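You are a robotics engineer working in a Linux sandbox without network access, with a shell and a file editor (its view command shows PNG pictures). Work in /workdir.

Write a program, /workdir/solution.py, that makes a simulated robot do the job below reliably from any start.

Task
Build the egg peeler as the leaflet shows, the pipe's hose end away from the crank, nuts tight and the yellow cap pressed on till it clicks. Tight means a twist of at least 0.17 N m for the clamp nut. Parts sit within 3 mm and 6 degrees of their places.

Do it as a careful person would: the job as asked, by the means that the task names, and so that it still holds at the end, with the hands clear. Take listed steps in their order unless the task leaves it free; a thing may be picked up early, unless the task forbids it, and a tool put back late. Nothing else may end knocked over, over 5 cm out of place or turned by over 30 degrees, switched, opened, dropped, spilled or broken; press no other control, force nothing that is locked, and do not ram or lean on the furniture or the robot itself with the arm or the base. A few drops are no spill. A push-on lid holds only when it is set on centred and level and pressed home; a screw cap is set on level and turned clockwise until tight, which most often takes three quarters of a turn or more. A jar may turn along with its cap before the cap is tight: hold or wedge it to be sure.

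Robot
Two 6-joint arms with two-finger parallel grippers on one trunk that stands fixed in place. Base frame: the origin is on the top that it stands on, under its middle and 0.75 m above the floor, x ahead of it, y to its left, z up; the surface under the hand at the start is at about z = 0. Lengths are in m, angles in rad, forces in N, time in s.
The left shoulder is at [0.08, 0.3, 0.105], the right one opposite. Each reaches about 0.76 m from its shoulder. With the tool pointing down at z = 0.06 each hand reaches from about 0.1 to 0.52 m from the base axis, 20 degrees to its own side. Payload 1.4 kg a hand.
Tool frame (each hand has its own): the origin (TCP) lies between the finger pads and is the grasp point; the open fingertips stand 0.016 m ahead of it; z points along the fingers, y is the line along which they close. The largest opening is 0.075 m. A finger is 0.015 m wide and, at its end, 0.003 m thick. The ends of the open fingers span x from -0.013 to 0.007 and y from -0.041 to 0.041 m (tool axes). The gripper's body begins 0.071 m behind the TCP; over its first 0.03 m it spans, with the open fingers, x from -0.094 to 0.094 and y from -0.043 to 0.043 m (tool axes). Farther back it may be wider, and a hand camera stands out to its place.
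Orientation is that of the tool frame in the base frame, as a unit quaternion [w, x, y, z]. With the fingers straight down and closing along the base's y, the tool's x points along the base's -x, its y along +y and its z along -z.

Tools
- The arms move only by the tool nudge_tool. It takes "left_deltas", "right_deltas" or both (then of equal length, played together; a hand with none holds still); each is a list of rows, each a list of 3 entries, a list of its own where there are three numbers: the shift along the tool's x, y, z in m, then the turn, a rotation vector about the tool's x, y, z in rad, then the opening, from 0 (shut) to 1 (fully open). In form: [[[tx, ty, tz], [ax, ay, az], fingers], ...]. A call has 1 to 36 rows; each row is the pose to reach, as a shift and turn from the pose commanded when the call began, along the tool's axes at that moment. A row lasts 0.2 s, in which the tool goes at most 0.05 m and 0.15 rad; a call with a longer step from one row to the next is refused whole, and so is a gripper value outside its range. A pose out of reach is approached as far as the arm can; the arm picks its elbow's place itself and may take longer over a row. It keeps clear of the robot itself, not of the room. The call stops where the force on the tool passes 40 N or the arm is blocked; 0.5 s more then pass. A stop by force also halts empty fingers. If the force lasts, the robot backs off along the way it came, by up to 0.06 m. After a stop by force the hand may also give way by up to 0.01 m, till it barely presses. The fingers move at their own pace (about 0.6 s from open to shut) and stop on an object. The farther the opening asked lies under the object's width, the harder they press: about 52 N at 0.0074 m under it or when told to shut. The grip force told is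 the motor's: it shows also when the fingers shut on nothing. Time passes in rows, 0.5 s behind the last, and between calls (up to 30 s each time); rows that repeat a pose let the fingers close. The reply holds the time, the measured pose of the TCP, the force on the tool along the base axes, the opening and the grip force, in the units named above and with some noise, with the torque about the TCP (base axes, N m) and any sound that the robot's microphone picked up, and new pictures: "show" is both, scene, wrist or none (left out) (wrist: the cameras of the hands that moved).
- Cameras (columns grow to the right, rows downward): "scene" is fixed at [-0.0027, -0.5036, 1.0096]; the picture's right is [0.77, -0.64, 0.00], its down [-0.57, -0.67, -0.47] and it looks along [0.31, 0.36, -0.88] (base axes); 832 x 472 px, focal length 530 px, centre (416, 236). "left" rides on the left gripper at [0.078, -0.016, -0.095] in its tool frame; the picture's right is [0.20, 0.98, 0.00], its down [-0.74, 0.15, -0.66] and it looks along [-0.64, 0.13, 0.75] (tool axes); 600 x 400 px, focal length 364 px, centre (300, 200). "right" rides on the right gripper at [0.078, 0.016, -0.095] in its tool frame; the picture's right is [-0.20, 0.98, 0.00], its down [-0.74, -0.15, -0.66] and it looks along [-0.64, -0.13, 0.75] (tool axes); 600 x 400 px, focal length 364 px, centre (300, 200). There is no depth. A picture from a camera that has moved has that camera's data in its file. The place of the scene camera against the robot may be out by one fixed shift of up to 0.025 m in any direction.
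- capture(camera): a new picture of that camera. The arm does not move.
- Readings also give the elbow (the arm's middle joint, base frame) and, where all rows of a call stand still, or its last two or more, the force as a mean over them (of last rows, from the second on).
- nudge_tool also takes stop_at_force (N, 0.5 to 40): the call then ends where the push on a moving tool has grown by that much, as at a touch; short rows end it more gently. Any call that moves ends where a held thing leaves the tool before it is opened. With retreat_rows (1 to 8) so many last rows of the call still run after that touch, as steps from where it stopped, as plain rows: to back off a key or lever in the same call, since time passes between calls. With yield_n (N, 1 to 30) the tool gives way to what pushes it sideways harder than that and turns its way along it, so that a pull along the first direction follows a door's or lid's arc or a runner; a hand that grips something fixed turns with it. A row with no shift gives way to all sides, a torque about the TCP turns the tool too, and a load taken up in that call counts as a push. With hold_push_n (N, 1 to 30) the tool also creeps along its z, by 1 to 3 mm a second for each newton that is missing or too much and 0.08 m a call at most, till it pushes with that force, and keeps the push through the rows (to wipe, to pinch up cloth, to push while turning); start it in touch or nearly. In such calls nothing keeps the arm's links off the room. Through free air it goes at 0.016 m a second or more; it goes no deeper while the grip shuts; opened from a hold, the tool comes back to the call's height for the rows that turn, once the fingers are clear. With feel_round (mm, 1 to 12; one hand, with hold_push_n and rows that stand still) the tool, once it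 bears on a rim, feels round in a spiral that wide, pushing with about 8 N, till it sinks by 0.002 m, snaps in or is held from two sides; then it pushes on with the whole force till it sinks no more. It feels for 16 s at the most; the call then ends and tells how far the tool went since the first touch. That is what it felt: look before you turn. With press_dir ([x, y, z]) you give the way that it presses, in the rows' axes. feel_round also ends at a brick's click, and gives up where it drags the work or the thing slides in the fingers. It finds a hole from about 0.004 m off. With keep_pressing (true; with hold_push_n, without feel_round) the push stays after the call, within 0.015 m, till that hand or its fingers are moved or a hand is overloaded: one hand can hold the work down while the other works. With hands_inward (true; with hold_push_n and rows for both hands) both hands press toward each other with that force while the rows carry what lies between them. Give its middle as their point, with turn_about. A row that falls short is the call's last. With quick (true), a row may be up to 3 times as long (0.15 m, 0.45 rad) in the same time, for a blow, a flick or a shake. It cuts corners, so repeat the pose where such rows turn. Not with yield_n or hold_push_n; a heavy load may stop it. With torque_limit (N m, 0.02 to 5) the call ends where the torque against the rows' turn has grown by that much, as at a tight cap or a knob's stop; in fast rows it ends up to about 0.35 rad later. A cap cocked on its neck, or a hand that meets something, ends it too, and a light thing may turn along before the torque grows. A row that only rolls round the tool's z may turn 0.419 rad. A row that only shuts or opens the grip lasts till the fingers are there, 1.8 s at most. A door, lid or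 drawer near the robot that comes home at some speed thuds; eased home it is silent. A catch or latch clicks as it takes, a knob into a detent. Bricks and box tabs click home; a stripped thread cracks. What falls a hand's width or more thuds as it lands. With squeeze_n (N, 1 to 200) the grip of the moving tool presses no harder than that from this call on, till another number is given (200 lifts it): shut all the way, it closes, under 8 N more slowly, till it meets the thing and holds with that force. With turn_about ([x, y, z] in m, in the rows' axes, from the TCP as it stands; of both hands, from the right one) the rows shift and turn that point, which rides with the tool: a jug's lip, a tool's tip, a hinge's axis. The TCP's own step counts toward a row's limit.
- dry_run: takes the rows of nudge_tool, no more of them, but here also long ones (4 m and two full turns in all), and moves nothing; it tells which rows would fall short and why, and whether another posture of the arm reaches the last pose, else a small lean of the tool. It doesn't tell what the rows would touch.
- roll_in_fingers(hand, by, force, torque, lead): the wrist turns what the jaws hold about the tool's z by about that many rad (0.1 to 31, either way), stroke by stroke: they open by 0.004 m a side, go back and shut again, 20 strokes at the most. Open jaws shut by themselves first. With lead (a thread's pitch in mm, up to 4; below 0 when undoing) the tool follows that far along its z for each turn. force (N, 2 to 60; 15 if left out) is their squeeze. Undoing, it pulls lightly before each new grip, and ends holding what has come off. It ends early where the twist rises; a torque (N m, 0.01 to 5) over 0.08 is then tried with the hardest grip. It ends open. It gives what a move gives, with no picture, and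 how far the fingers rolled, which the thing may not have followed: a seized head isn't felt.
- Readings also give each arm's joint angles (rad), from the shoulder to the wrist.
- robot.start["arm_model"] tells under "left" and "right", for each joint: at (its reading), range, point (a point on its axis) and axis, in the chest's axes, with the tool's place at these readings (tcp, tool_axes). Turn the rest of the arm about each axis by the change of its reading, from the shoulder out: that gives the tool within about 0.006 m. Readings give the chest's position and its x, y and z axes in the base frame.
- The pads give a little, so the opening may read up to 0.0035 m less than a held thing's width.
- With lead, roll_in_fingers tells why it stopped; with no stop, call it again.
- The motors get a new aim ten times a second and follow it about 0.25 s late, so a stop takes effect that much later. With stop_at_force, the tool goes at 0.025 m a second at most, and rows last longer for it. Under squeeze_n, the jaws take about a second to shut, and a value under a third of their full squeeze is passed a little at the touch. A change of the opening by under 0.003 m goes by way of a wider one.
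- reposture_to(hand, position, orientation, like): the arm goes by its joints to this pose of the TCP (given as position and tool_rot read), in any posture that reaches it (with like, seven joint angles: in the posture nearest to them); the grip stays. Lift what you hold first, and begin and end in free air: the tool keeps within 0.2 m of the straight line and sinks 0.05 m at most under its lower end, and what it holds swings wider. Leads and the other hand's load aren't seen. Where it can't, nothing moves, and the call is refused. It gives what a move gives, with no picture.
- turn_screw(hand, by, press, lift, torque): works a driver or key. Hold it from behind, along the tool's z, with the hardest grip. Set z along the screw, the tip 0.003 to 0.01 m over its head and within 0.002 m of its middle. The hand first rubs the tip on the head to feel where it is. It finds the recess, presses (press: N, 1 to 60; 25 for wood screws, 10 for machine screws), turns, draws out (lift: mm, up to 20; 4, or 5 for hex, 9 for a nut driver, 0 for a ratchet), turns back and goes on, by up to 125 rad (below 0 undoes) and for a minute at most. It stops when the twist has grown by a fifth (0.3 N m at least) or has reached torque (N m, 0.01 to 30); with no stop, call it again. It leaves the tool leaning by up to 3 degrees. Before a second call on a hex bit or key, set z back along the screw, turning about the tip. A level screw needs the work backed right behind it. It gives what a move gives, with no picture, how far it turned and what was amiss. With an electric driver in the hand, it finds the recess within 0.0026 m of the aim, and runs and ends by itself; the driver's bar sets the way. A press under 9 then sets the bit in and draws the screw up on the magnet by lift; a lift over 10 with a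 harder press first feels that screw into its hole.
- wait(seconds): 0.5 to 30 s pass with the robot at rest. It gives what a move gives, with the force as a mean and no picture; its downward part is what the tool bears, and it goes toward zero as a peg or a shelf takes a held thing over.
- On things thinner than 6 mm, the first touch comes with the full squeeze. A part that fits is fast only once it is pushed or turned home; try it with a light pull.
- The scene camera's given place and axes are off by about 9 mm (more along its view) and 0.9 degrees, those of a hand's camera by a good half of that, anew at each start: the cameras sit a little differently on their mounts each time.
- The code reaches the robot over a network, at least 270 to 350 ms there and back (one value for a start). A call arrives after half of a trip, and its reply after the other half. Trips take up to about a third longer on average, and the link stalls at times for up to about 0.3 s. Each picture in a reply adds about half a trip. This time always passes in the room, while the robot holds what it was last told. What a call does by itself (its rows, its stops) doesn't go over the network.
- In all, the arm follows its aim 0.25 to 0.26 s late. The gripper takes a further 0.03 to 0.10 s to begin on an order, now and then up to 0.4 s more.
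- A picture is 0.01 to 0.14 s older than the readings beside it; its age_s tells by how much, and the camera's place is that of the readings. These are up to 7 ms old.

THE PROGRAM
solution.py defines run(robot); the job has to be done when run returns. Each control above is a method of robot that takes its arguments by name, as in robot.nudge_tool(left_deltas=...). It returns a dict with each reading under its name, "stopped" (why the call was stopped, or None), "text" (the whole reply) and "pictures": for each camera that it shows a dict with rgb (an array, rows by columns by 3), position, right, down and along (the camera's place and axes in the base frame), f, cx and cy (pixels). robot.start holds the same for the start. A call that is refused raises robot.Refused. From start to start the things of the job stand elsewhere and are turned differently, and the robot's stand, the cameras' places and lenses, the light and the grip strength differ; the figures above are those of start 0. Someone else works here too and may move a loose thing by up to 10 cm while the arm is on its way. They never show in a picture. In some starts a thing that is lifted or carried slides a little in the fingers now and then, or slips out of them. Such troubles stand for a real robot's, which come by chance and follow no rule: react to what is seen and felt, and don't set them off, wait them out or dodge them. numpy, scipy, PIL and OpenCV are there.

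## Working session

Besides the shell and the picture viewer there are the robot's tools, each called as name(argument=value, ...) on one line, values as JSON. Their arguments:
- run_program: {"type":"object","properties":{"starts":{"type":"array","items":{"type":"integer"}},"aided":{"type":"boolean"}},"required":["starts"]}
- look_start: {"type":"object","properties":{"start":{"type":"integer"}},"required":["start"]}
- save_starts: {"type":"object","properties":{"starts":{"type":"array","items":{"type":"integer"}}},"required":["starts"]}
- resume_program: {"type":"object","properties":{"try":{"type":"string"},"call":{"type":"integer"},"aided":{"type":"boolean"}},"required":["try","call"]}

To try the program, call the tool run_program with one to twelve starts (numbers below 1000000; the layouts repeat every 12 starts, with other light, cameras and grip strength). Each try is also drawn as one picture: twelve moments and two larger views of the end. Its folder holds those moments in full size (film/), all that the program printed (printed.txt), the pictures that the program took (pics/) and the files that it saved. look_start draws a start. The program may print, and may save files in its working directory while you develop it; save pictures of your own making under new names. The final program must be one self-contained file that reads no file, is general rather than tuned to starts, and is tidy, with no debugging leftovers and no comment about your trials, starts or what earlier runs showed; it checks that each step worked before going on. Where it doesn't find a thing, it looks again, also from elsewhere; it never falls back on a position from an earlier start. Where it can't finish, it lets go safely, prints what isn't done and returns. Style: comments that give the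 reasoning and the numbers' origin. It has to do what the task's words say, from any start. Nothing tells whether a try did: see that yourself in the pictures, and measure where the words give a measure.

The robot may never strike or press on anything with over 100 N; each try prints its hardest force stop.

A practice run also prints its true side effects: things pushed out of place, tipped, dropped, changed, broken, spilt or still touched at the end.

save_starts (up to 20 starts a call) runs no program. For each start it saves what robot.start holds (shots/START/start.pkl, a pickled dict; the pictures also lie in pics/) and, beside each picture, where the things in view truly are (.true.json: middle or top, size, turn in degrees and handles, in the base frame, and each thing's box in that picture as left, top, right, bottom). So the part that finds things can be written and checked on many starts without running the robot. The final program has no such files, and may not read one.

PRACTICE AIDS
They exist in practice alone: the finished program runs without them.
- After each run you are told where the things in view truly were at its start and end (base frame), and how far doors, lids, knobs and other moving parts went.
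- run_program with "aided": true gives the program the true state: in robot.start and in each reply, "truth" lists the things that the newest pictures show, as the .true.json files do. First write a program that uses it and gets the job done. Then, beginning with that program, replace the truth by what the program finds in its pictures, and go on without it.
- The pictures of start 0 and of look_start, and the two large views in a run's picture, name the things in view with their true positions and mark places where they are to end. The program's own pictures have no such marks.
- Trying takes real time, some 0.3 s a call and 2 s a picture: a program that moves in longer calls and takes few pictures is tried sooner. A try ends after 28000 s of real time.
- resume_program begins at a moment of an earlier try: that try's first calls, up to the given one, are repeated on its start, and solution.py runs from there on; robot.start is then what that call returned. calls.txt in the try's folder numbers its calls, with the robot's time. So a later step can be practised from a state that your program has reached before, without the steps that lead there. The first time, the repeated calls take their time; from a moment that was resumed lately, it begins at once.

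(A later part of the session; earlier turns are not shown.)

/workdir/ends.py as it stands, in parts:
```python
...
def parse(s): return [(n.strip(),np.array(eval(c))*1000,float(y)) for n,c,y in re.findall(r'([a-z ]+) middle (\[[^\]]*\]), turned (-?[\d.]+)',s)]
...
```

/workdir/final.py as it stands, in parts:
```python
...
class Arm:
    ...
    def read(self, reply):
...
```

```bash
cd /workdir; cat /tmp/m0.txt | tail -40; ls; cmp solution.py final.py && echo same; wc -l solution.py
```

```text
__pycache__
bench.py
build.py
cal3.pkl
cand.py
caps.py
crops.py
crowd.pkl
dev.py
dev2.py
dev_solution.py
devtools.py
dims.py
dims2.py
dry2.pkl
e039.txt
e1.py
e10.py
e11.py
e12.py
e13.py
e14.py
e2.py
e3.py
e4.py
e5.py
e6.py
e7.py
e8.py
e9.py
edit.py
ends.py
ends036.txt
final.py
final_036.py
fr.pkl
fr2.pkl
kin.py
last.py
lay.py
lib.py
m1.txt
mock.py
mockr.py
mont.py
o1.txt
o2.txt
p.sh
pick_sheet.py
pics
runs
shots
show.py
solution.py
src
src_old1
src_old10
src_old11
src_old2
src_old3
src_old4
src_old5
src_old6
src_old7
src_old8
src_old9
start0
summ.py
t1.py
t10.py
t11.py
t12.py
t120.py
t121.py
t122.py
t123.py
t124.py
t13.py
t14.py
t15.py
t16.py
t17.py
t18.py
t19.py
t2.py
t20.py
t21.py
t22.py
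t23.py
t24.py
t25.py
t26.py
t27.py
t28.py
t29.py
t3.py
t30.py
t31.py
t32.py
t33.py
t34.py
t35.py
t36.py
t37.py
t38.py
t39.py
t4.py
t40.py
t41.py
t42.py
t43.py
t44.py
t45.py
t46.py
t47.py
t48.py
t49.py
t5.py
t50.py
t51.py
t52.py
t53.py
t54.py
t55.py
t56.py
t57.py
t58.py
t59.py
t6.py
t60.py
t61.py
t62.py
t63.py
t64.py
t65.py
t66.py
t67.py
t68.py
t69.py
t7.py
t70.py
t71.py
t72.py
t73.py
t74.py
t75.py
t76.py
t77.py
t78.py
t79.py
t8.py
t80.py
t81.py
t82.py
t83.py
t84.py
t85.py
t86.py
t87.py
t88.py
t89.py
t9.py
t90.py
t91.py
t92.py
t93.py
t94.py
t95.py
t96.py
t97.py
v
vis0.py
same
2791 solution.py
```

```bash
cd /workdir; ls -la /tmp/m0.txt; ps aux | grep -i mock | head; python build.py | tail; diff final.py solution.py
```

```text
-rw-r--r-- 1 agent agent 0 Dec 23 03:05 /tmp/m0.txt
agent    25079  0.0  0.0   7696  3192 ?        S    03:05   0:00 timeout 200 python mockr.py q 21
agent    25142  0.0  0.0   4320  2700 ?        S    03:06   0:00 grep -i mock
UNUSED local outline eye
UNUSED local hides eye
UNDEFINED set()
2793 lines
2171d2170
<         regrasp += 8 * (thing.kind is GUARD)  # stood on its edge, it easily falls over
2484,2486c2483,2485
<         """Shift a roller that is down to the middle of its lengthwise play, which is all of the task's
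<         3 mm. The aim goes on by millimetres till pictures show that the hand has followed: up to 4 mm
<         go into the joints' friction and play."""
---
>         """Shift a roller that is down toward the middle of its lengthwise play, which is all of the
>         task's 3 mm. The aim goes on by small steps till it has taken up the joints' friction and
>         play, as pictures tell within a millimetre."""
2489c2488
<             for _ in range(8):
---
>             for _ in range(7):
2493c2492
<                 if abs(along) < 0.8 * MM:
---
>                 if abs(along) < 1.3 * MM:
2495c2494
<                 self.glide(arm, shift(*-MM * np.sign(along) * axis) @ arm.tool, keep=1)
---
>                 self.glide(arm, shift(*-1.2 * MM * np.sign(along) * axis) @ arm.tool, keep=1)
```

```bash
cd /workdir; sleep 100; cat /tmp/m0.txt; sed -n 2150,2200p final.py; sed -n 2478,2505p final.py
```

```text
== 21 stand 0.05 x 0.364 frame [35.  7.] 159 | panL0 bloL0 bloL4 rolL0 rolL5 claL0 claR1 nutL2 tl135 nutR2 tr128 nutR2 tr135 nutL3 tl105 guaR1 guaL8 spaR1 wheR5> wheL1 capR3 pipL3 | cpu 64
            leanings += [(end, leaning(kind, stops[end], rot(EZ * angle * DEG) @ EX, 24 * DEG))
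                         for end in range(min(len(stops), 3)) for angle in range(0, 360, 45)]
            rest = self.scene.at_rest(kind, thing.pose)
            stops += self.stops(kind, relief, shift(*-rest[:2, 3], -self.scene.ground(rest[:2, 3])) @ rest)[::2]
        if thing.pose[2, 2] < -0.5 and abs(kind.rests[-1][2, 2]) < 0.5:  # it is turned over by way of its side
            for T, twin in zip(self.stops(kind, relief, kind.rests[-1]), itertools.cycle(kind.twins)):
                stops.append(T @ twin)
                leanings.append((len(stops) - 1, leaning(kind, T @ twin, np.cross(EZ, stops[-1][:3, 2]), 18 * DEG)))
        return stops + [T for _, T in leanings], [*range(len(stops)), *(end for end, _ in leanings)]

    def plan(self, thing, step, detours=True):
        """The first carry of the cheapest way to get a thing to its seat. Where no grasp suits
        both ends, that way leads over up to three stops on the table."""
        grasps, reliefs = GRASPS[thing.kind], [self.relief(arm, [thing]) for arm in self.arms]
        onward = np.array([self.seating_costs(arm, step, grasps.tools, grasps.width, relief).min(1)
                           for arm, relief in zip(self.arms, reliefs)])
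        take = self.taking_costs(thing.kind, thing.pose, reliefs)[None]
        if (take[0].min(2) + onward).min() > onward.min() + 3:
            take = np.array([self.taking_costs(thing.kind, thing.pose, reliefs, way) for way in APPROACHES])
        first = take.min((0, 3)) + grasps.cost
        stops, via, regrasp = [], np.zeros(onward.shape, int), 3.5 + 1.5 * self.regrasps
        regrasp += 8 * (thing.kind is GUARD)  # stood on its edge, it easily falls over
        if detours and (first + onward).min() > first.min() + regrasp + (grasps.cost + onward).min() + 1:
            stops, ends = self.detours(thing)
            there = np.array([self.taking_costs(thing.kind, T, reliefs).min(2) for T in stops])
            for _ in range(3 * bool(stops)):
                from_stop = regrasp + (there[ends] + grasps.cost + onward).min((1, 2))
                ways = np.concatenate([onward[None], there + from_stop[:, None, None]])
                via, onward = np.where(ways.argmin(0) > 0, ways.argmin(0), via), ways.min(0)
        a, k = np.unravel_index((first + onward).argmin(), first.shape)
        way, symmetry = np.unravel_index(take[:, a, k].argmin(), take[:, a, k].shape)
        grasp = grasps.tools[k, symmetry] @ slanted(APPROACHES[way], grasps.width[k])
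        return Carry(first[a, k] + onward[a, k], self.arms[a], grasp, APPROACHES[way],
                     grasps.width[k], grasps.spare[k], [None, *stops][via[a, k]])

    def over(self, arm, T, height):
        """The posture that has the tool so much over T. Where the wrist can't keep it upright, or
        the hand would near its own arm, that height is made by leaning the whole arm back."""
        limit = max(crowding(arm.hand, arm.joints_for(T)) + MM, -12 * MM)
        for share in (1, 0.75, 0.5, 0.25, 0):
            q = arm.joints_for(shift(z=share * height) @ T)
            if arm.ease(q) > 0.03 and not crowding(arm.hand, q) > limit:
                break
        return q - [0, (1 - share) * height / np.linalg.norm((T[:3, 3] - BASE[arm.hand])[:2]), 0, 0, 0, 0]

    def rise(self, arm, height):
        path = through(np.array([arm.joints] + [self.over(arm, arm.tool, share * height) for share in (0.5, 1)]), 4)
        return self.play({arm: paced(arm.hand, path, 0.3)})

    def headroom(self, arm, T, gaps):
        """How far the tool has to be over T for the hand, at these openings, and its load to clear all that is near."""
    def is_down(self, arm, step):
        self.fit_load(self.look(arm))
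        off = self.off_seat(step, arm.tool @ arm.hold, step.release)
        return np.linalg.norm(off[:2]) < 5 * MM and off[2] < 4 * MM and np.linalg.norm(off[3:]) < 4 * DEG

    def centre(self, arm, step):
        """Shift a roller that is down to the middle of its lengthwise play, which is all of the task's
        3 mm. The aim goes on by millimetres till pictures show that the hand has followed: up to 4 mm
        go into the joints' friction and play."""
        self.relax(arm)
        with contextlib.suppress(Missing):  # with too little of the frame in sight, it is left as it is
            for _ in range(8):
                self.fit_frame(self.look(arm), leeway(1.5, 0.5, 0.1, 0.15))
                axis = self.scene.frame.pose[:3, 0]
                along = self.off_seat(step, arm.tool @ arm.hold, 0)[:3] @ axis
                if abs(along) < 0.8 * MM:
                    break
                self.glide(arm, shift(*-MM * np.sign(along) * axis) @ arm.tool, keep=1)

    def drop_in(self, arm, step, known, attempt):
        """Lower the load straight onto its seat. Where it catches, lift it off and try 2 mm aside:
        the arm is too soft to drag it there."""
        self.line_up(arm, known, lambda: self.onto(arm, step, step.entry + 3 * MM))
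        aside = np.zeros(3)
        for angle in (0, 180, 90, 270, None):
            self.lower(arm, step, aside)
            if self.is_down(arm, step):
                if step.kind in (DRIVE, IDLER):
```

```bash
cd /workdir; cp final.py solution.py; cp final.py final_040.py; python -c "import ast;ast.parse(open('solution.py').read());print('ok')"
```

```text
ok
```

run_program(starts=[102,103,104,105])

```text
start 102: the program ran to its end; ended at 3558 s after 949 calls; force stops 0; side effects: none; picture: runs/040_start102/film.png
truly, at the start (base frame, m): peeler frame middle [0.33, -0.121, 0.053], turned 38.0 degrees; shell pan middle [0.232, 0.314, 0.022], turned -120.0 degrees; bearing block middle [0.075, 0.094, 0.013], turned 90.0 degrees; bearing block middle [0.258, 0.138, 0.021], turned 167.0 degrees; drive roller middle [0.369, 0.208, 0.026], turned -90.0 degrees; idle roller middle [0.424, 0.219, 0.026], turned -90.0 degrees; spray pipe middle [0.481, 0.213, 0.028], turned -90.0 degrees; bearing clamp middle [0.305, -0.357, 0.04], turned 0.0 degrees; side guard middle [0.435, -0.37, 0.031], turned -90.0 degrees; bearing clamp middle [0.328, -0.529, 0.04], turned 141.0 degrees; side guard middle [0.49, -0.37, 0.031], turned -90.0 degrees; spacer middle [0.256, -0.497, 0.021], turned 134.0 degrees; crank wheel middle [0.45, -0.493, 0.028], turned 0.0 degrees; clamp nut middle [0.228, -0.552, 0.012], turned 84.0 degrees; clamp nut middle [0.18, -0.297, 0.007], turned -37.0 degrees; clamp nut middle [0.417, -0.574, 0.007], turned -3.0 degrees
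truly, at the end (base frame, m): peeler frame middle [0.33, -0.121, 0.053], turned 38.0 degrees; shell pan middle [0.232, 0.314, 0.022], turned -120.0 degrees; bearing block middle [0.075, 0.094, 0.013], turned 90.0 degrees; bearing block middle [0.258, 0.138, 0.021], turned 167.0 degrees; drive roller middle [0.369, 0.208, 0.026], turned -90.0 degrees; idle roller middle [0.424, 0.219, 0.026], turned -90.0 degrees; spray pipe middle [0.481, 0.213, 0.028], turned -90.0 degrees; side guard middle [0.435, -0.37, 0.031], turned -90.0 degrees; bearing clamp middle [0.328, -0.529, 0.04], turned 141.0 degrees; side guard middle [0.49, -0.37, 0.031], turned -90.0 degrees; spacer middle [0.256, -0.497, 0.021], turned 134.0 degrees; crank wheel middle [0.45, -0.493, 0.028], turned 0.0 degrees; clamp nut middle [0.228, -0.552, 0.012], turned 84.0 degrees; clamp nut middle [0.18, -0.297, 0.007], turned -37.0 degrees; clamp nut middle [0.417, -0.574, 0.007], turned -3.0 degrees; clamp nut middle [0.194, -0.419, 0.007], turned -106.0 degrees
Gave up, as no hand can take the shell pan. Not done: shell pan, bearing block, bearing block, drive roller, idle roller, bearing clamp, bearing clamp, clamp nut, clamp nut, clamp nut, clamp nut, side guard, side guard, spacer, crank wheel, spindle cap, spray pipe.

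start 103: the program ran to its end; ended at 2497 s after 1002 calls; force stops 0; side effects: none; picture: runs/040_start103/film.png
truly, at the start (base frame, m): peeler frame middle [0.343, 0.162, 0.053], turned -175.0 degrees; shell pan middle [0.19, 0.46, 0.02], turned 48.0 degrees; bearing block middle [0.315, 0.471, 0.021], turned 1.0 degrees; bearing block middle [0.212, 0.303, 0.02], turned -56.0 degrees; drive roller middle [0.367, 0.407, 0.026], turned -89.0 degrees; idle roller middle [0.422, 0.418, 0.026], turned -89.0 degrees; spray pipe middle [0.479, 0.413, 0.028], turned -89.0 degrees; bearing clamp middle [0.312, -0.113, 0.04], turned -86.0 degrees; side guard middle [0.435, -0.17, 0.031], turned -90.0 degrees; bearing clamp middle [0.272, -0.004, 0.032], turned 89.0 degrees; side guard middle [0.49, -0.17, 0.031], turned -90.0 degrees; spacer middle [0.16, -0.055, 0.013], turned -5.0 degrees; crank wheel middle [0.416, -0.339, 0.028], turned -47.0 degrees; clamp nut middle [0.121, -0.175, 0.007], turned 17.0 degrees; clamp nut middle [0.104, -0.118, 0.007], turned -79.0 degrees; clamp nut middle [0.407, -0.22, 0.015], turned 3.0 degrees
truly, at the end (base frame, m): peeler frame middle [0.343, 0.161, 0.053], turned -176.0 degrees; shell pan middle [0.384, 0.165, 0.03], turned 5.0 degrees; bearing block middle [0.467, 0.171, 0.063], turned -175.0 degrees; bearing block middle [0.297, 0.157, 0.063], turned -175.0 degrees; drive roller middle [0.368, 0.177, 0.063], turned -175.0 degrees; idle roller middle [0.379, 0.151, 0.063], turned -175.0 degrees; spray pipe middle [0.397, 0.165, 0.132], turned -176.0 degrees; bearing clamp middle [0.469, 0.171, 0.108], turned -176.0 degrees; side guard middle [0.379, 0.199, 0.081], turned 4.0 degrees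; bearing clamp middle [0.298, 0.157, 0.108], turned 5.0 degrees; side guard middle [0.386, 0.129, 0.081], turned -175.0 degrees; crank wheel middle [0.229, 0.166, 0.094], turned -176.0 degrees; clamp nut middle [0.471, 0.124, 0.093], turned 24.0 degrees; clamp nut middle [0.295, 0.205, 0.093], turned -37.0 degrees; clamp nut middle [0.302, 0.111, 0.093], turned 169.0 degrees; clamp nut middle [0.464, 0.217, 0.093], turned -53.0 degrees

start 104: the program ran to its end; ended at 2262 s after 842 calls; force stops 0; side effects: none; picture: runs/040_start104/film.png
truly, at the start (base frame, m): peeler frame middle [0.321, 0.164, 0.053], turned -89.0 degrees; shell pan middle [0.154, 0.501, 0.019], turned 0.0 degrees; bearing block middle [0.175, 0.373, 0.018], turned 135.0 degrees; bearing block middle [0.469, 0.216, 0.013], turned 70.0 degrees; drive roller middle [0.35, 0.468, 0.026], turned -86.0 degrees; idle roller middle [0.404, 0.482, 0.026], turned -85.0 degrees; spray pipe middle [0.47, 0.577, 0.015], turned -72.0 degrees; bearing clamp middle [0.49, 0.066, 0.032], turned -22.0 degrees; side guard middle [0.419, -0.113, 0.031], turned -90.0 degrees; bearing clamp middle [0.226, -0.345, 0.032], turned -62.0 degrees; side guard middle [0.474, -0.113, 0.031], turned -90.0 degrees; spacer middle [0.202, 0.245, 0.013], turned 137.0 degrees; crank wheel middle [0.463, -0.323, 0.024], turned -66.0 degrees; clamp nut middle [0.197, 0.142, 0.007], turned 150.0 degrees; clamp nut middle [0.162, -0.065, 0.007], turned -131.0 degrees; clamp nut middle [0.056, -0.166, 0.007], turned 80.0 degrees
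truly, at the end (base frame, m): peeler frame middle [0.321, 0.164, 0.053], turned -89.0 degrees; shell pan middle [0.32, 0.204, 0.03], turned -89.0 degrees; bearing block middle [0.318, 0.288, 0.063], turned 91.0 degrees; bearing block middle [0.321, 0.119, 0.063], turned 91.0 degrees; drive roller middle [0.307, 0.19, 0.063], turned -89.0 degrees; idle roller middle [0.332, 0.201, 0.063], turned -89.0 degrees; spray pipe middle [0.319, 0.218, 0.132], turned -89.0 degrees; bearing clamp middle [0.318, 0.288, 0.108], turned -89.0 degrees; side guard middle [0.355, 0.206, 0.081], turned -89.0 degrees; bearing clamp middle [0.321, 0.119, 0.108], turned 91.0 degrees; side guard middle [0.285, 0.204, 0.081], turned -89.0 degrees; crank wheel middle [0.31, 0.051, 0.094], turned -92.0 degrees; clamp nut middle [0.271, 0.288, 0.093], turned 126.0 degrees; clamp nut middle [0.365, 0.29, 0.093], turned -154.0 degrees; clamp nut middle [0.275, 0.118, 0.093], turned 149.0 degrees; clamp nut middle [0.369, 0.12, 0.093], turned -85.0 degrees

start 105: the program ran to its end; ended at 2580 s after 975 calls; force stops 0; side effects: none; picture: runs/040_start105/film.png
truly, at the start (base frame, m): peeler frame middle [0.275, 0.075, 0.053], turned -89.0 degrees; shell pan middle [0.163, 0.469, 0.021], turned 11.0 degrees; bearing block middle [0.212, 0.392, 0.021], turned -78.0 degrees; bearing block middle [0.58, 0.426, 0.013], turned 174.0 degrees; drive roller middle [0.319, 0.408, 0.026], turned -90.0 degrees; idle roller middle [0.374, 0.419, 0.026], turned -90.0 degrees; spray pipe middle [0.458, 0.363, 0.018], turned 88.0 degrees; bearing clamp middle [0.117, -0.195, 0.032], turned -118.0 degrees; side guard middle [0.385, -0.17, 0.031], turned -90.0 degrees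; bearing clamp middle [0.254, -0.24, 0.04], turned -165.0 degrees; side guard middle [0.44, -0.17, 0.031], turned -90.0 degrees; spacer middle [0.173, -0.023, 0.013], turned -165.0 degrees; crank wheel middle [0.532, -0.201, 0.02], turned 147.0 degrees; clamp nut middle [0.212, -0.396, 0.007], turned -160.0 degrees; clamp nut middle [0.411, -0.352, 0.012], turned -117.0 degrees; clamp nut middle [0.129, 0.074, 0.007], turned -51.0 degrees
truly, at the end (base frame, m): peeler frame middle [0.274, 0.076, 0.053], turned -88.0 degrees; shell pan middle [0.273, 0.116, 0.03], turned -88.0 degrees; bearing block middle [0.27, 0.201, 0.063], turned -88.0 degrees; bearing block middle [0.275, 0.03, 0.063], turned 92.0 degrees; drive roller middle [0.26, 0.102, 0.063], turned -89.0 degrees; idle roller middle [0.285, 0.113, 0.063], turned -89.0 degrees; spray pipe middle [0.274, 0.131, 0.132], turned -88.0 degrees; bearing clamp middle [0.272, 0.2, 0.108], turned -88.0 degrees; side guard middle [0.308, 0.117, 0.081], turned -88.0 degrees; bearing clamp middle [0.276, 0.031, 0.108], turned -89.0 degrees; side guard middle [0.238, 0.114, 0.081], turned -88.0 degrees; crank wheel middle [0.264, -0.038, 0.094], turned -88.0 degrees; clamp nut middle [0.229, 0.029, 0.093], turned 124.0 degrees; clamp nut middle [0.323, 0.032, 0.093], turned -32.0 degrees; clamp nut middle [0.318, 0.202, 0.093], turned -102.0 degrees; clamp nut middle [0.224, 0.199, 0.093], turned 108.0 degrees
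```

View /workdir/runs/040_start102/film.png

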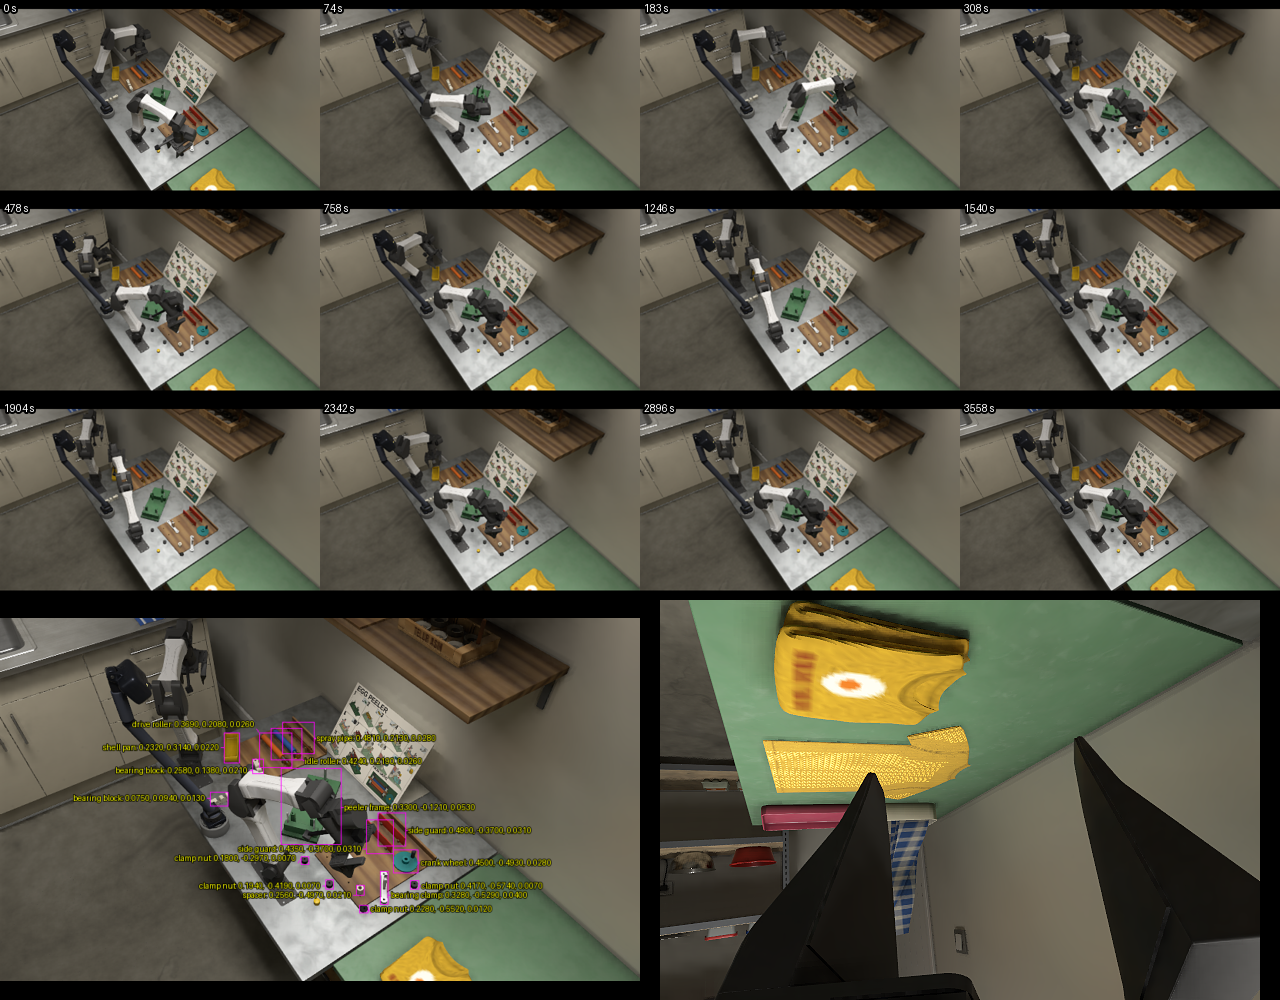

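```bash
cd /workdir; ls runs/040_start102; head -c 5000 runs/040_start102/calls.txt; ls runs/040_start102/pics | wc -l; cat runs/040_start102/printed.txt
```

```text
calls.txt
film
film.png
pics
printed.txt
solution.py
1 6.3 s nudge_tool
2 7.3 s reposture_to
3 8.3 s nudge_tool
4 18.5 s nudge_tool
5 19.5 s nudge_tool
6 25.9 s nudge_tool
7 27.0 s nudge_tool
8 35.1 s nudge_tool
9 36.1 s reposture_to
10 37.2 s nudge_tool
11 46.7 s nudge_tool
12 47.7 s nudge_tool
13 57.0 s nudge_tool
14 58.0 s nudge_tool
15 67.3 s nudge_tool
16 73.5 s nudge_tool
17 74.6 s nudge_tool
18 83.9 s nudge_tool
19 85.3 s nudge_tool
20 86.3 s nudge_tool
21 94.9 s nudge_tool
22 95.9 s nudge_tool
23 99.9 s nudge_tool
24 100.9 s nudge_tool
25 108.2 s nudge_tool
26 109.3 s nudge_tool
27 114.8 s nudge_tool
28 115.8 s nudge_tool
29 154.1 s nudge_tool
30 155.6 s nudge_tool
31 156.6 s nudge_tool
32 161.7 s nudge_tool
33 162.8 s reposture_to
34 163.8 s nudge_tool
35 183.5 s nudge_tool
36 184.7 s nudge_tool
37 185.7 s nudge_tool
38 191.6 s nudge_tool
39 192.7 s nudge_tool
40 201.3 s nudge_tool
41 208.9 s nudge_tool
42 209.9 s nudge_tool
43 214.1 s nudge_tool
44 215.2 s nudge_tool
45 219.7 s nudge_tool
46 227.9 s nudge_tool
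47 229.7 s nudge_tool
48 230.8 s reposture_to
49 231.8 s nudge_tool
50 241.5 s nudge_tool
51 242.7 s nudge_tool
52 245.8 s nudge_tool
53 246.9 s nudge_tool
54 250.5 s nudge_tool
55 258.7 s nudge_tool
56 260.6 s nudge_tool
57 261.6 s nudge_tool
58 271.1 s nudge_tool
59 272.3 s nudge_tool
60 275.4 s nudge_tool
61 276.4 s nudge_tool
62 280.1 s nudge_tool
63 281.2 s reposture_to
64 289.3 s nudge_tool
65 291.1 s nudge_tool
66 292.1 s reposture_to
67 293.2 s nudge_tool
68 302.7 s nudge_tool
69 303.9 s nudge_tool
70 304.9 s reposture_to
71 308.0 s nudge_tool
72 309.0 s nudge_tool
73 312.7 s nudge_tool
74 320.9 s nudge_tool
75 322.7 s nudge_tool
76 323.7 s reposture_to
77 324.7 s nudge_tool
78 334.2 s nudge_tool
79 335.4 s nudge_tool
80 336.5 s reposture_to
81 339.6 s nudge_tool
82 340.6 s nudge_tool
83 344.3 s nudge_tool
84 352.5 s nudge_tool
85 354.4 s nudge_tool
86 355.4 s reposture_to
87 356.4 s nudge_tool
88 365.9 s nudge_tool
89 367.1 s nudge_tool
90 370.2 s nudge_tool
91 371.4 s nudge_tool
92 375.1 s nudge_tool
93 376.1 s reposture_to
94 384.2 s nudge_tool
95 386.1 s nudge_tool
96 387.1 s nudge_tool
97 396.6 s nudge_tool
98 397.9 s nudge_tool
99 401.0 s nudge_tool
100 402.1 s nudge_tool
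101 405.7 s nudge_tool
102 406.7 s reposture_to
103 414.8 s nudge_tool
104 416.6 s nudge_tool
105 417.7 s reposture_to
106 418.8 s nudge_tool
107 428.2 s nudge_tool
108 429.4 s nudge_tool
109 437.4 s nudge_tool
110 438.5 s nudge_tool
111 446.7 s nudge_tool
112 452.4 s nudge_tool
113 453.5 s nudge_tool
114 462.2 s nudge_tool
115 465.4 s nudge_tool
116 466.4 s nudge_tool
117 478.4 s nudge_tool
118 481.0 s nudge_tool
119 483.4 s nudge_tool
120 484.4 s nudge_tool
121 487.4 s nudge_tool
122 488.4 s nudge_tool
123 496.4 s nudge_tool
124 497.5 s nudge_tool
125 501.1 s nudge_tool
126 509.2 s nudge_tool
127 511.0 s nudge_tool
128 512.1 s reposture_to
129 513.1 s nudge_tool
130 522.7 s nudge_tool
131 523.9 s nudge_tool
132 527.1 s nudge_tool
133 528.1 s reposture_to
134 529.2 s nudge_tool
135 532.9 s nudge_tool
136 533.9 s reposture_to
137 542.2 s nudge_tool
138 544.0 s nudge_tool
139 545.0 s reposture_to
140 546.1 s nudge_tool
141 555.6 s nudge_tool
142 556.8 s nudge_tool
143 560.0 s nudge_tool
144 561.0 s reposture_to
145 562.1 s nudge_tool
146 565.7 s nudge_tool
147 573.9 s nudge_tool
148 575.9 s nudge_tool
149 576.9 s nudge_tool
150 586.4 s nudge_tool
151 587.7 s nudge_tool
152 595.6 s nudge_tool
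153 596.6 s nudge_tool
154 605.0 s nudge_tool
155 613.3 s nudge_tool
156 615.1 s nudge_tool
157 616.2 s nudge_tool
158 625.8 s nudge_tool
159 627.1 s nudge_tool
160 630.2 s nudge_tool
161 631.2 s nudge_tool
162 634.9 s nudge_tool
163 636.1 s reposture_to
164 644.2 s nudge_tool
165 646.1 s nudge_tool
166 647.1 s reposture_to
167 648.2 s nudge_tool
168 657.7 s nudge_tool
169 658.9 s nudge_tool
170 662.1 s nudge_tool
171 663.1 s reposture_to
172 664.1 s nudge_tool
173 667.7 s nudge_tool
174 675.9 s nudge_tool
175 677.7 s nudge_tool
176 678.7 s nudge_tool
177 688.3 s nudge_tool
178 689.6 s nudge_tool
179 697.5 s nudge_tool
180 698.5 s nudge_tool
181 707.1 s nudge_tool
182 715.3 s nudge_tool
183 717.1 s nudge_tool
184 718.1 s reposture_to
185 719.1 s nudge_tool
186 727.5 s nudge_tool
187 728.7 s nudge_tool
188 737.2 s nudge_tool
189 738.5 s nudge_tool
190 739.5 s reposture_to
191 740.6 s nudge_tool
192 745.0 s nudge_tool
193 746.0 s reposture_to
194 747.1 s nudge_tool
195 758.4 s nudge_tool
196 759.4 s nudge_tool
197 764.4 s nudge_tool
198 765.5 s nudge_tool
199 768.5 s nudge_tool
200 769.6 s reposture_to
201 770.6 s nudge_tool
202 778.0 s nudge_tool
203 786.2 s nudge_tool
204 788.0 s nudge_tool
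205 789.0 s reposture_to
206 790.0 s nudge_tool
207 799.5 s nudge_tool
208 800.8 s nudge_tool
209 803.9 s nudge_tool
210 804.9 s reposture_to
211 806.0 s nudge_tool
212 809.6 s nudge_tool
213 817.8 s nudge_tool
214 819.7 s nudge_tool
215 820.7 s reposture_to
216 821.8 s nudge_tool
217 831.3 s nudge_tool
218 832.6 s nudge_tool
219 840.5 s nudge_tool
220 841.5 s nudge_tool
221 850.0 s nudge_554
Gave up, as no hand can take the shell pan. Not done: shell pan, bearing block, bearing block, drive roller, idle roller, bearing clamp, bearing clamp, clamp nut, clamp nut, clamp nut, clamp nut, side guard, side guard, spacer, crank wheel, spindle cap, spray pipe.
```

```bash
cd /workdir; ls runs/040_start102/pics | grep png | tr '\n' ' ' | head -c 3000; echo; wc -l src/*.py; cat dev_solution.py
```

```text
000_left.png 000_right.png 000_scene.png 004_left.png 004_right.png 007_left.png 007_right.png 010_left.png 010_right.png 014_left.png 014_right.png 017_left.png 017_right.png 020_left.png 020_right.png 025_left.png 025_right.png 029_left.png 029_right.png 032_left.png 032_right.png 034_left.png 034_right.png 038_left.png 038_right.png 041_left.png 041_right.png 045_left.png 045_right.png 049_left.png 049_right.png 053_left.png 053_right.png 055_left.png 055_right.png 059_left.png 062_left.png 068_right.png 073_left.png 078_right.png 083_left.png 090_right.png 096_left.png 1002_right.png 1006_left.png 1011_right.png 1015_left.png 101_right.png 107_left.png 113_right.png 118_left.png 124_right.png 128_left.png 135_right.png 140_left.png 144_left.png 144_right.png 147_left.png 147_right.png 152_left.png 154_left.png 156_left.png 162_right.png 167_left.png 174_right.png 179_left.png 184_right.png 188_left.png 193_right.png 197_left.png 204_right.png 209_left.png 213_right.png 218_left.png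 224_right.png 230_left.png 230_right.png 233_left.png 233_right.png 238_left.png 241_left.png 246_right.png 252_left.png 257_right.png 261_left.png 266_right.png 270_left.png 275_right.png 280_left.png 286_right.png 290_left.png 297_right.png 301_left.png 305_right.png 309_left.png 313_left.png 313_right.png 316_left.png 316_right.png 319_left.png 321_left.png 326_right.png 332_left.png 337_right.png 342_left.png 348_right.png 353_left.png 358_right.png 362_left.png 367_right.png 371_left.png 376_right.png 380_left.png 387_right.png 391_left.png 394_left.png 394_right.png 396_left.png 396_right.png 400_left.png 403_left.png 408_right.png 412_left.png 414_left.png 416_left.png 421_right.png 426_left.png 430_right.png 434_left.png 439_right.png 443_left.png 449_right.png 453_left.png 459_right.png 463_left.png 468_right.png 473_left.png 476_left.png 476_right.png 478_left.png 478_right.png 482_left.png 484_left.png 489_right.png 494_left.png 498_right.png 502_left.png 507_right.png 511_left.png 517_right.png 521_left.png 526_right.png 530_left.png 535_right.png 541_left.png 546_right.png 551_left.png 554_left.png 554_right.png 557_left.png 557_right.png 561_left.png 563_left.png 565_left.png 571_right.png 575_left.png 580_right.png 584_left.png 589_right.png 593_left.png 599_right.png 604_left.png 609_right.png 614_left.png 619_right.png 623_left.png 628_right.png 633_left.png 633_right.png 635_left.png 635_right.png 637_left.png 637_right.png 639_left.png 639_right.png 642_left.png 644_left.png 649_right.png 653_left.png 658_right.png 662_left.png 667_right.png 671_left.png 675_right.png 679_left.png 683_right.png 689_left.png 693_right.png 697_left.png 702_right.png 706_left.png 709_left.png 709_right.png 711_left.png 711_right.png 715_left.png 717_left.png 723_right.png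 727_left.png 732_right.png 737_left.png 742_right.png 746_left.png 751_right.png 755_left.png 760_right.png 765_left.png 770_right.png 774_left.png 779_right.png 783_left.png 787_left.png 787_right
   266 src/a_geom.py
   170 src/b_models.py
   362 src/c_vision.py
    71 src/d_kin.py
   168 src/e_arm.py
   282 src/f_scene.py
   188 src/g_reach.py
   213 src/h_motion.py
   299 src/i_survey.py
   369 src/j_hands.py
   308 src/k_fit.py
   121 src/l_job.py
  2817 total
import sys; sys.path.insert(0,'/workdir')
from devtools import *
def run(robot): drive(robot,quick=0)
```

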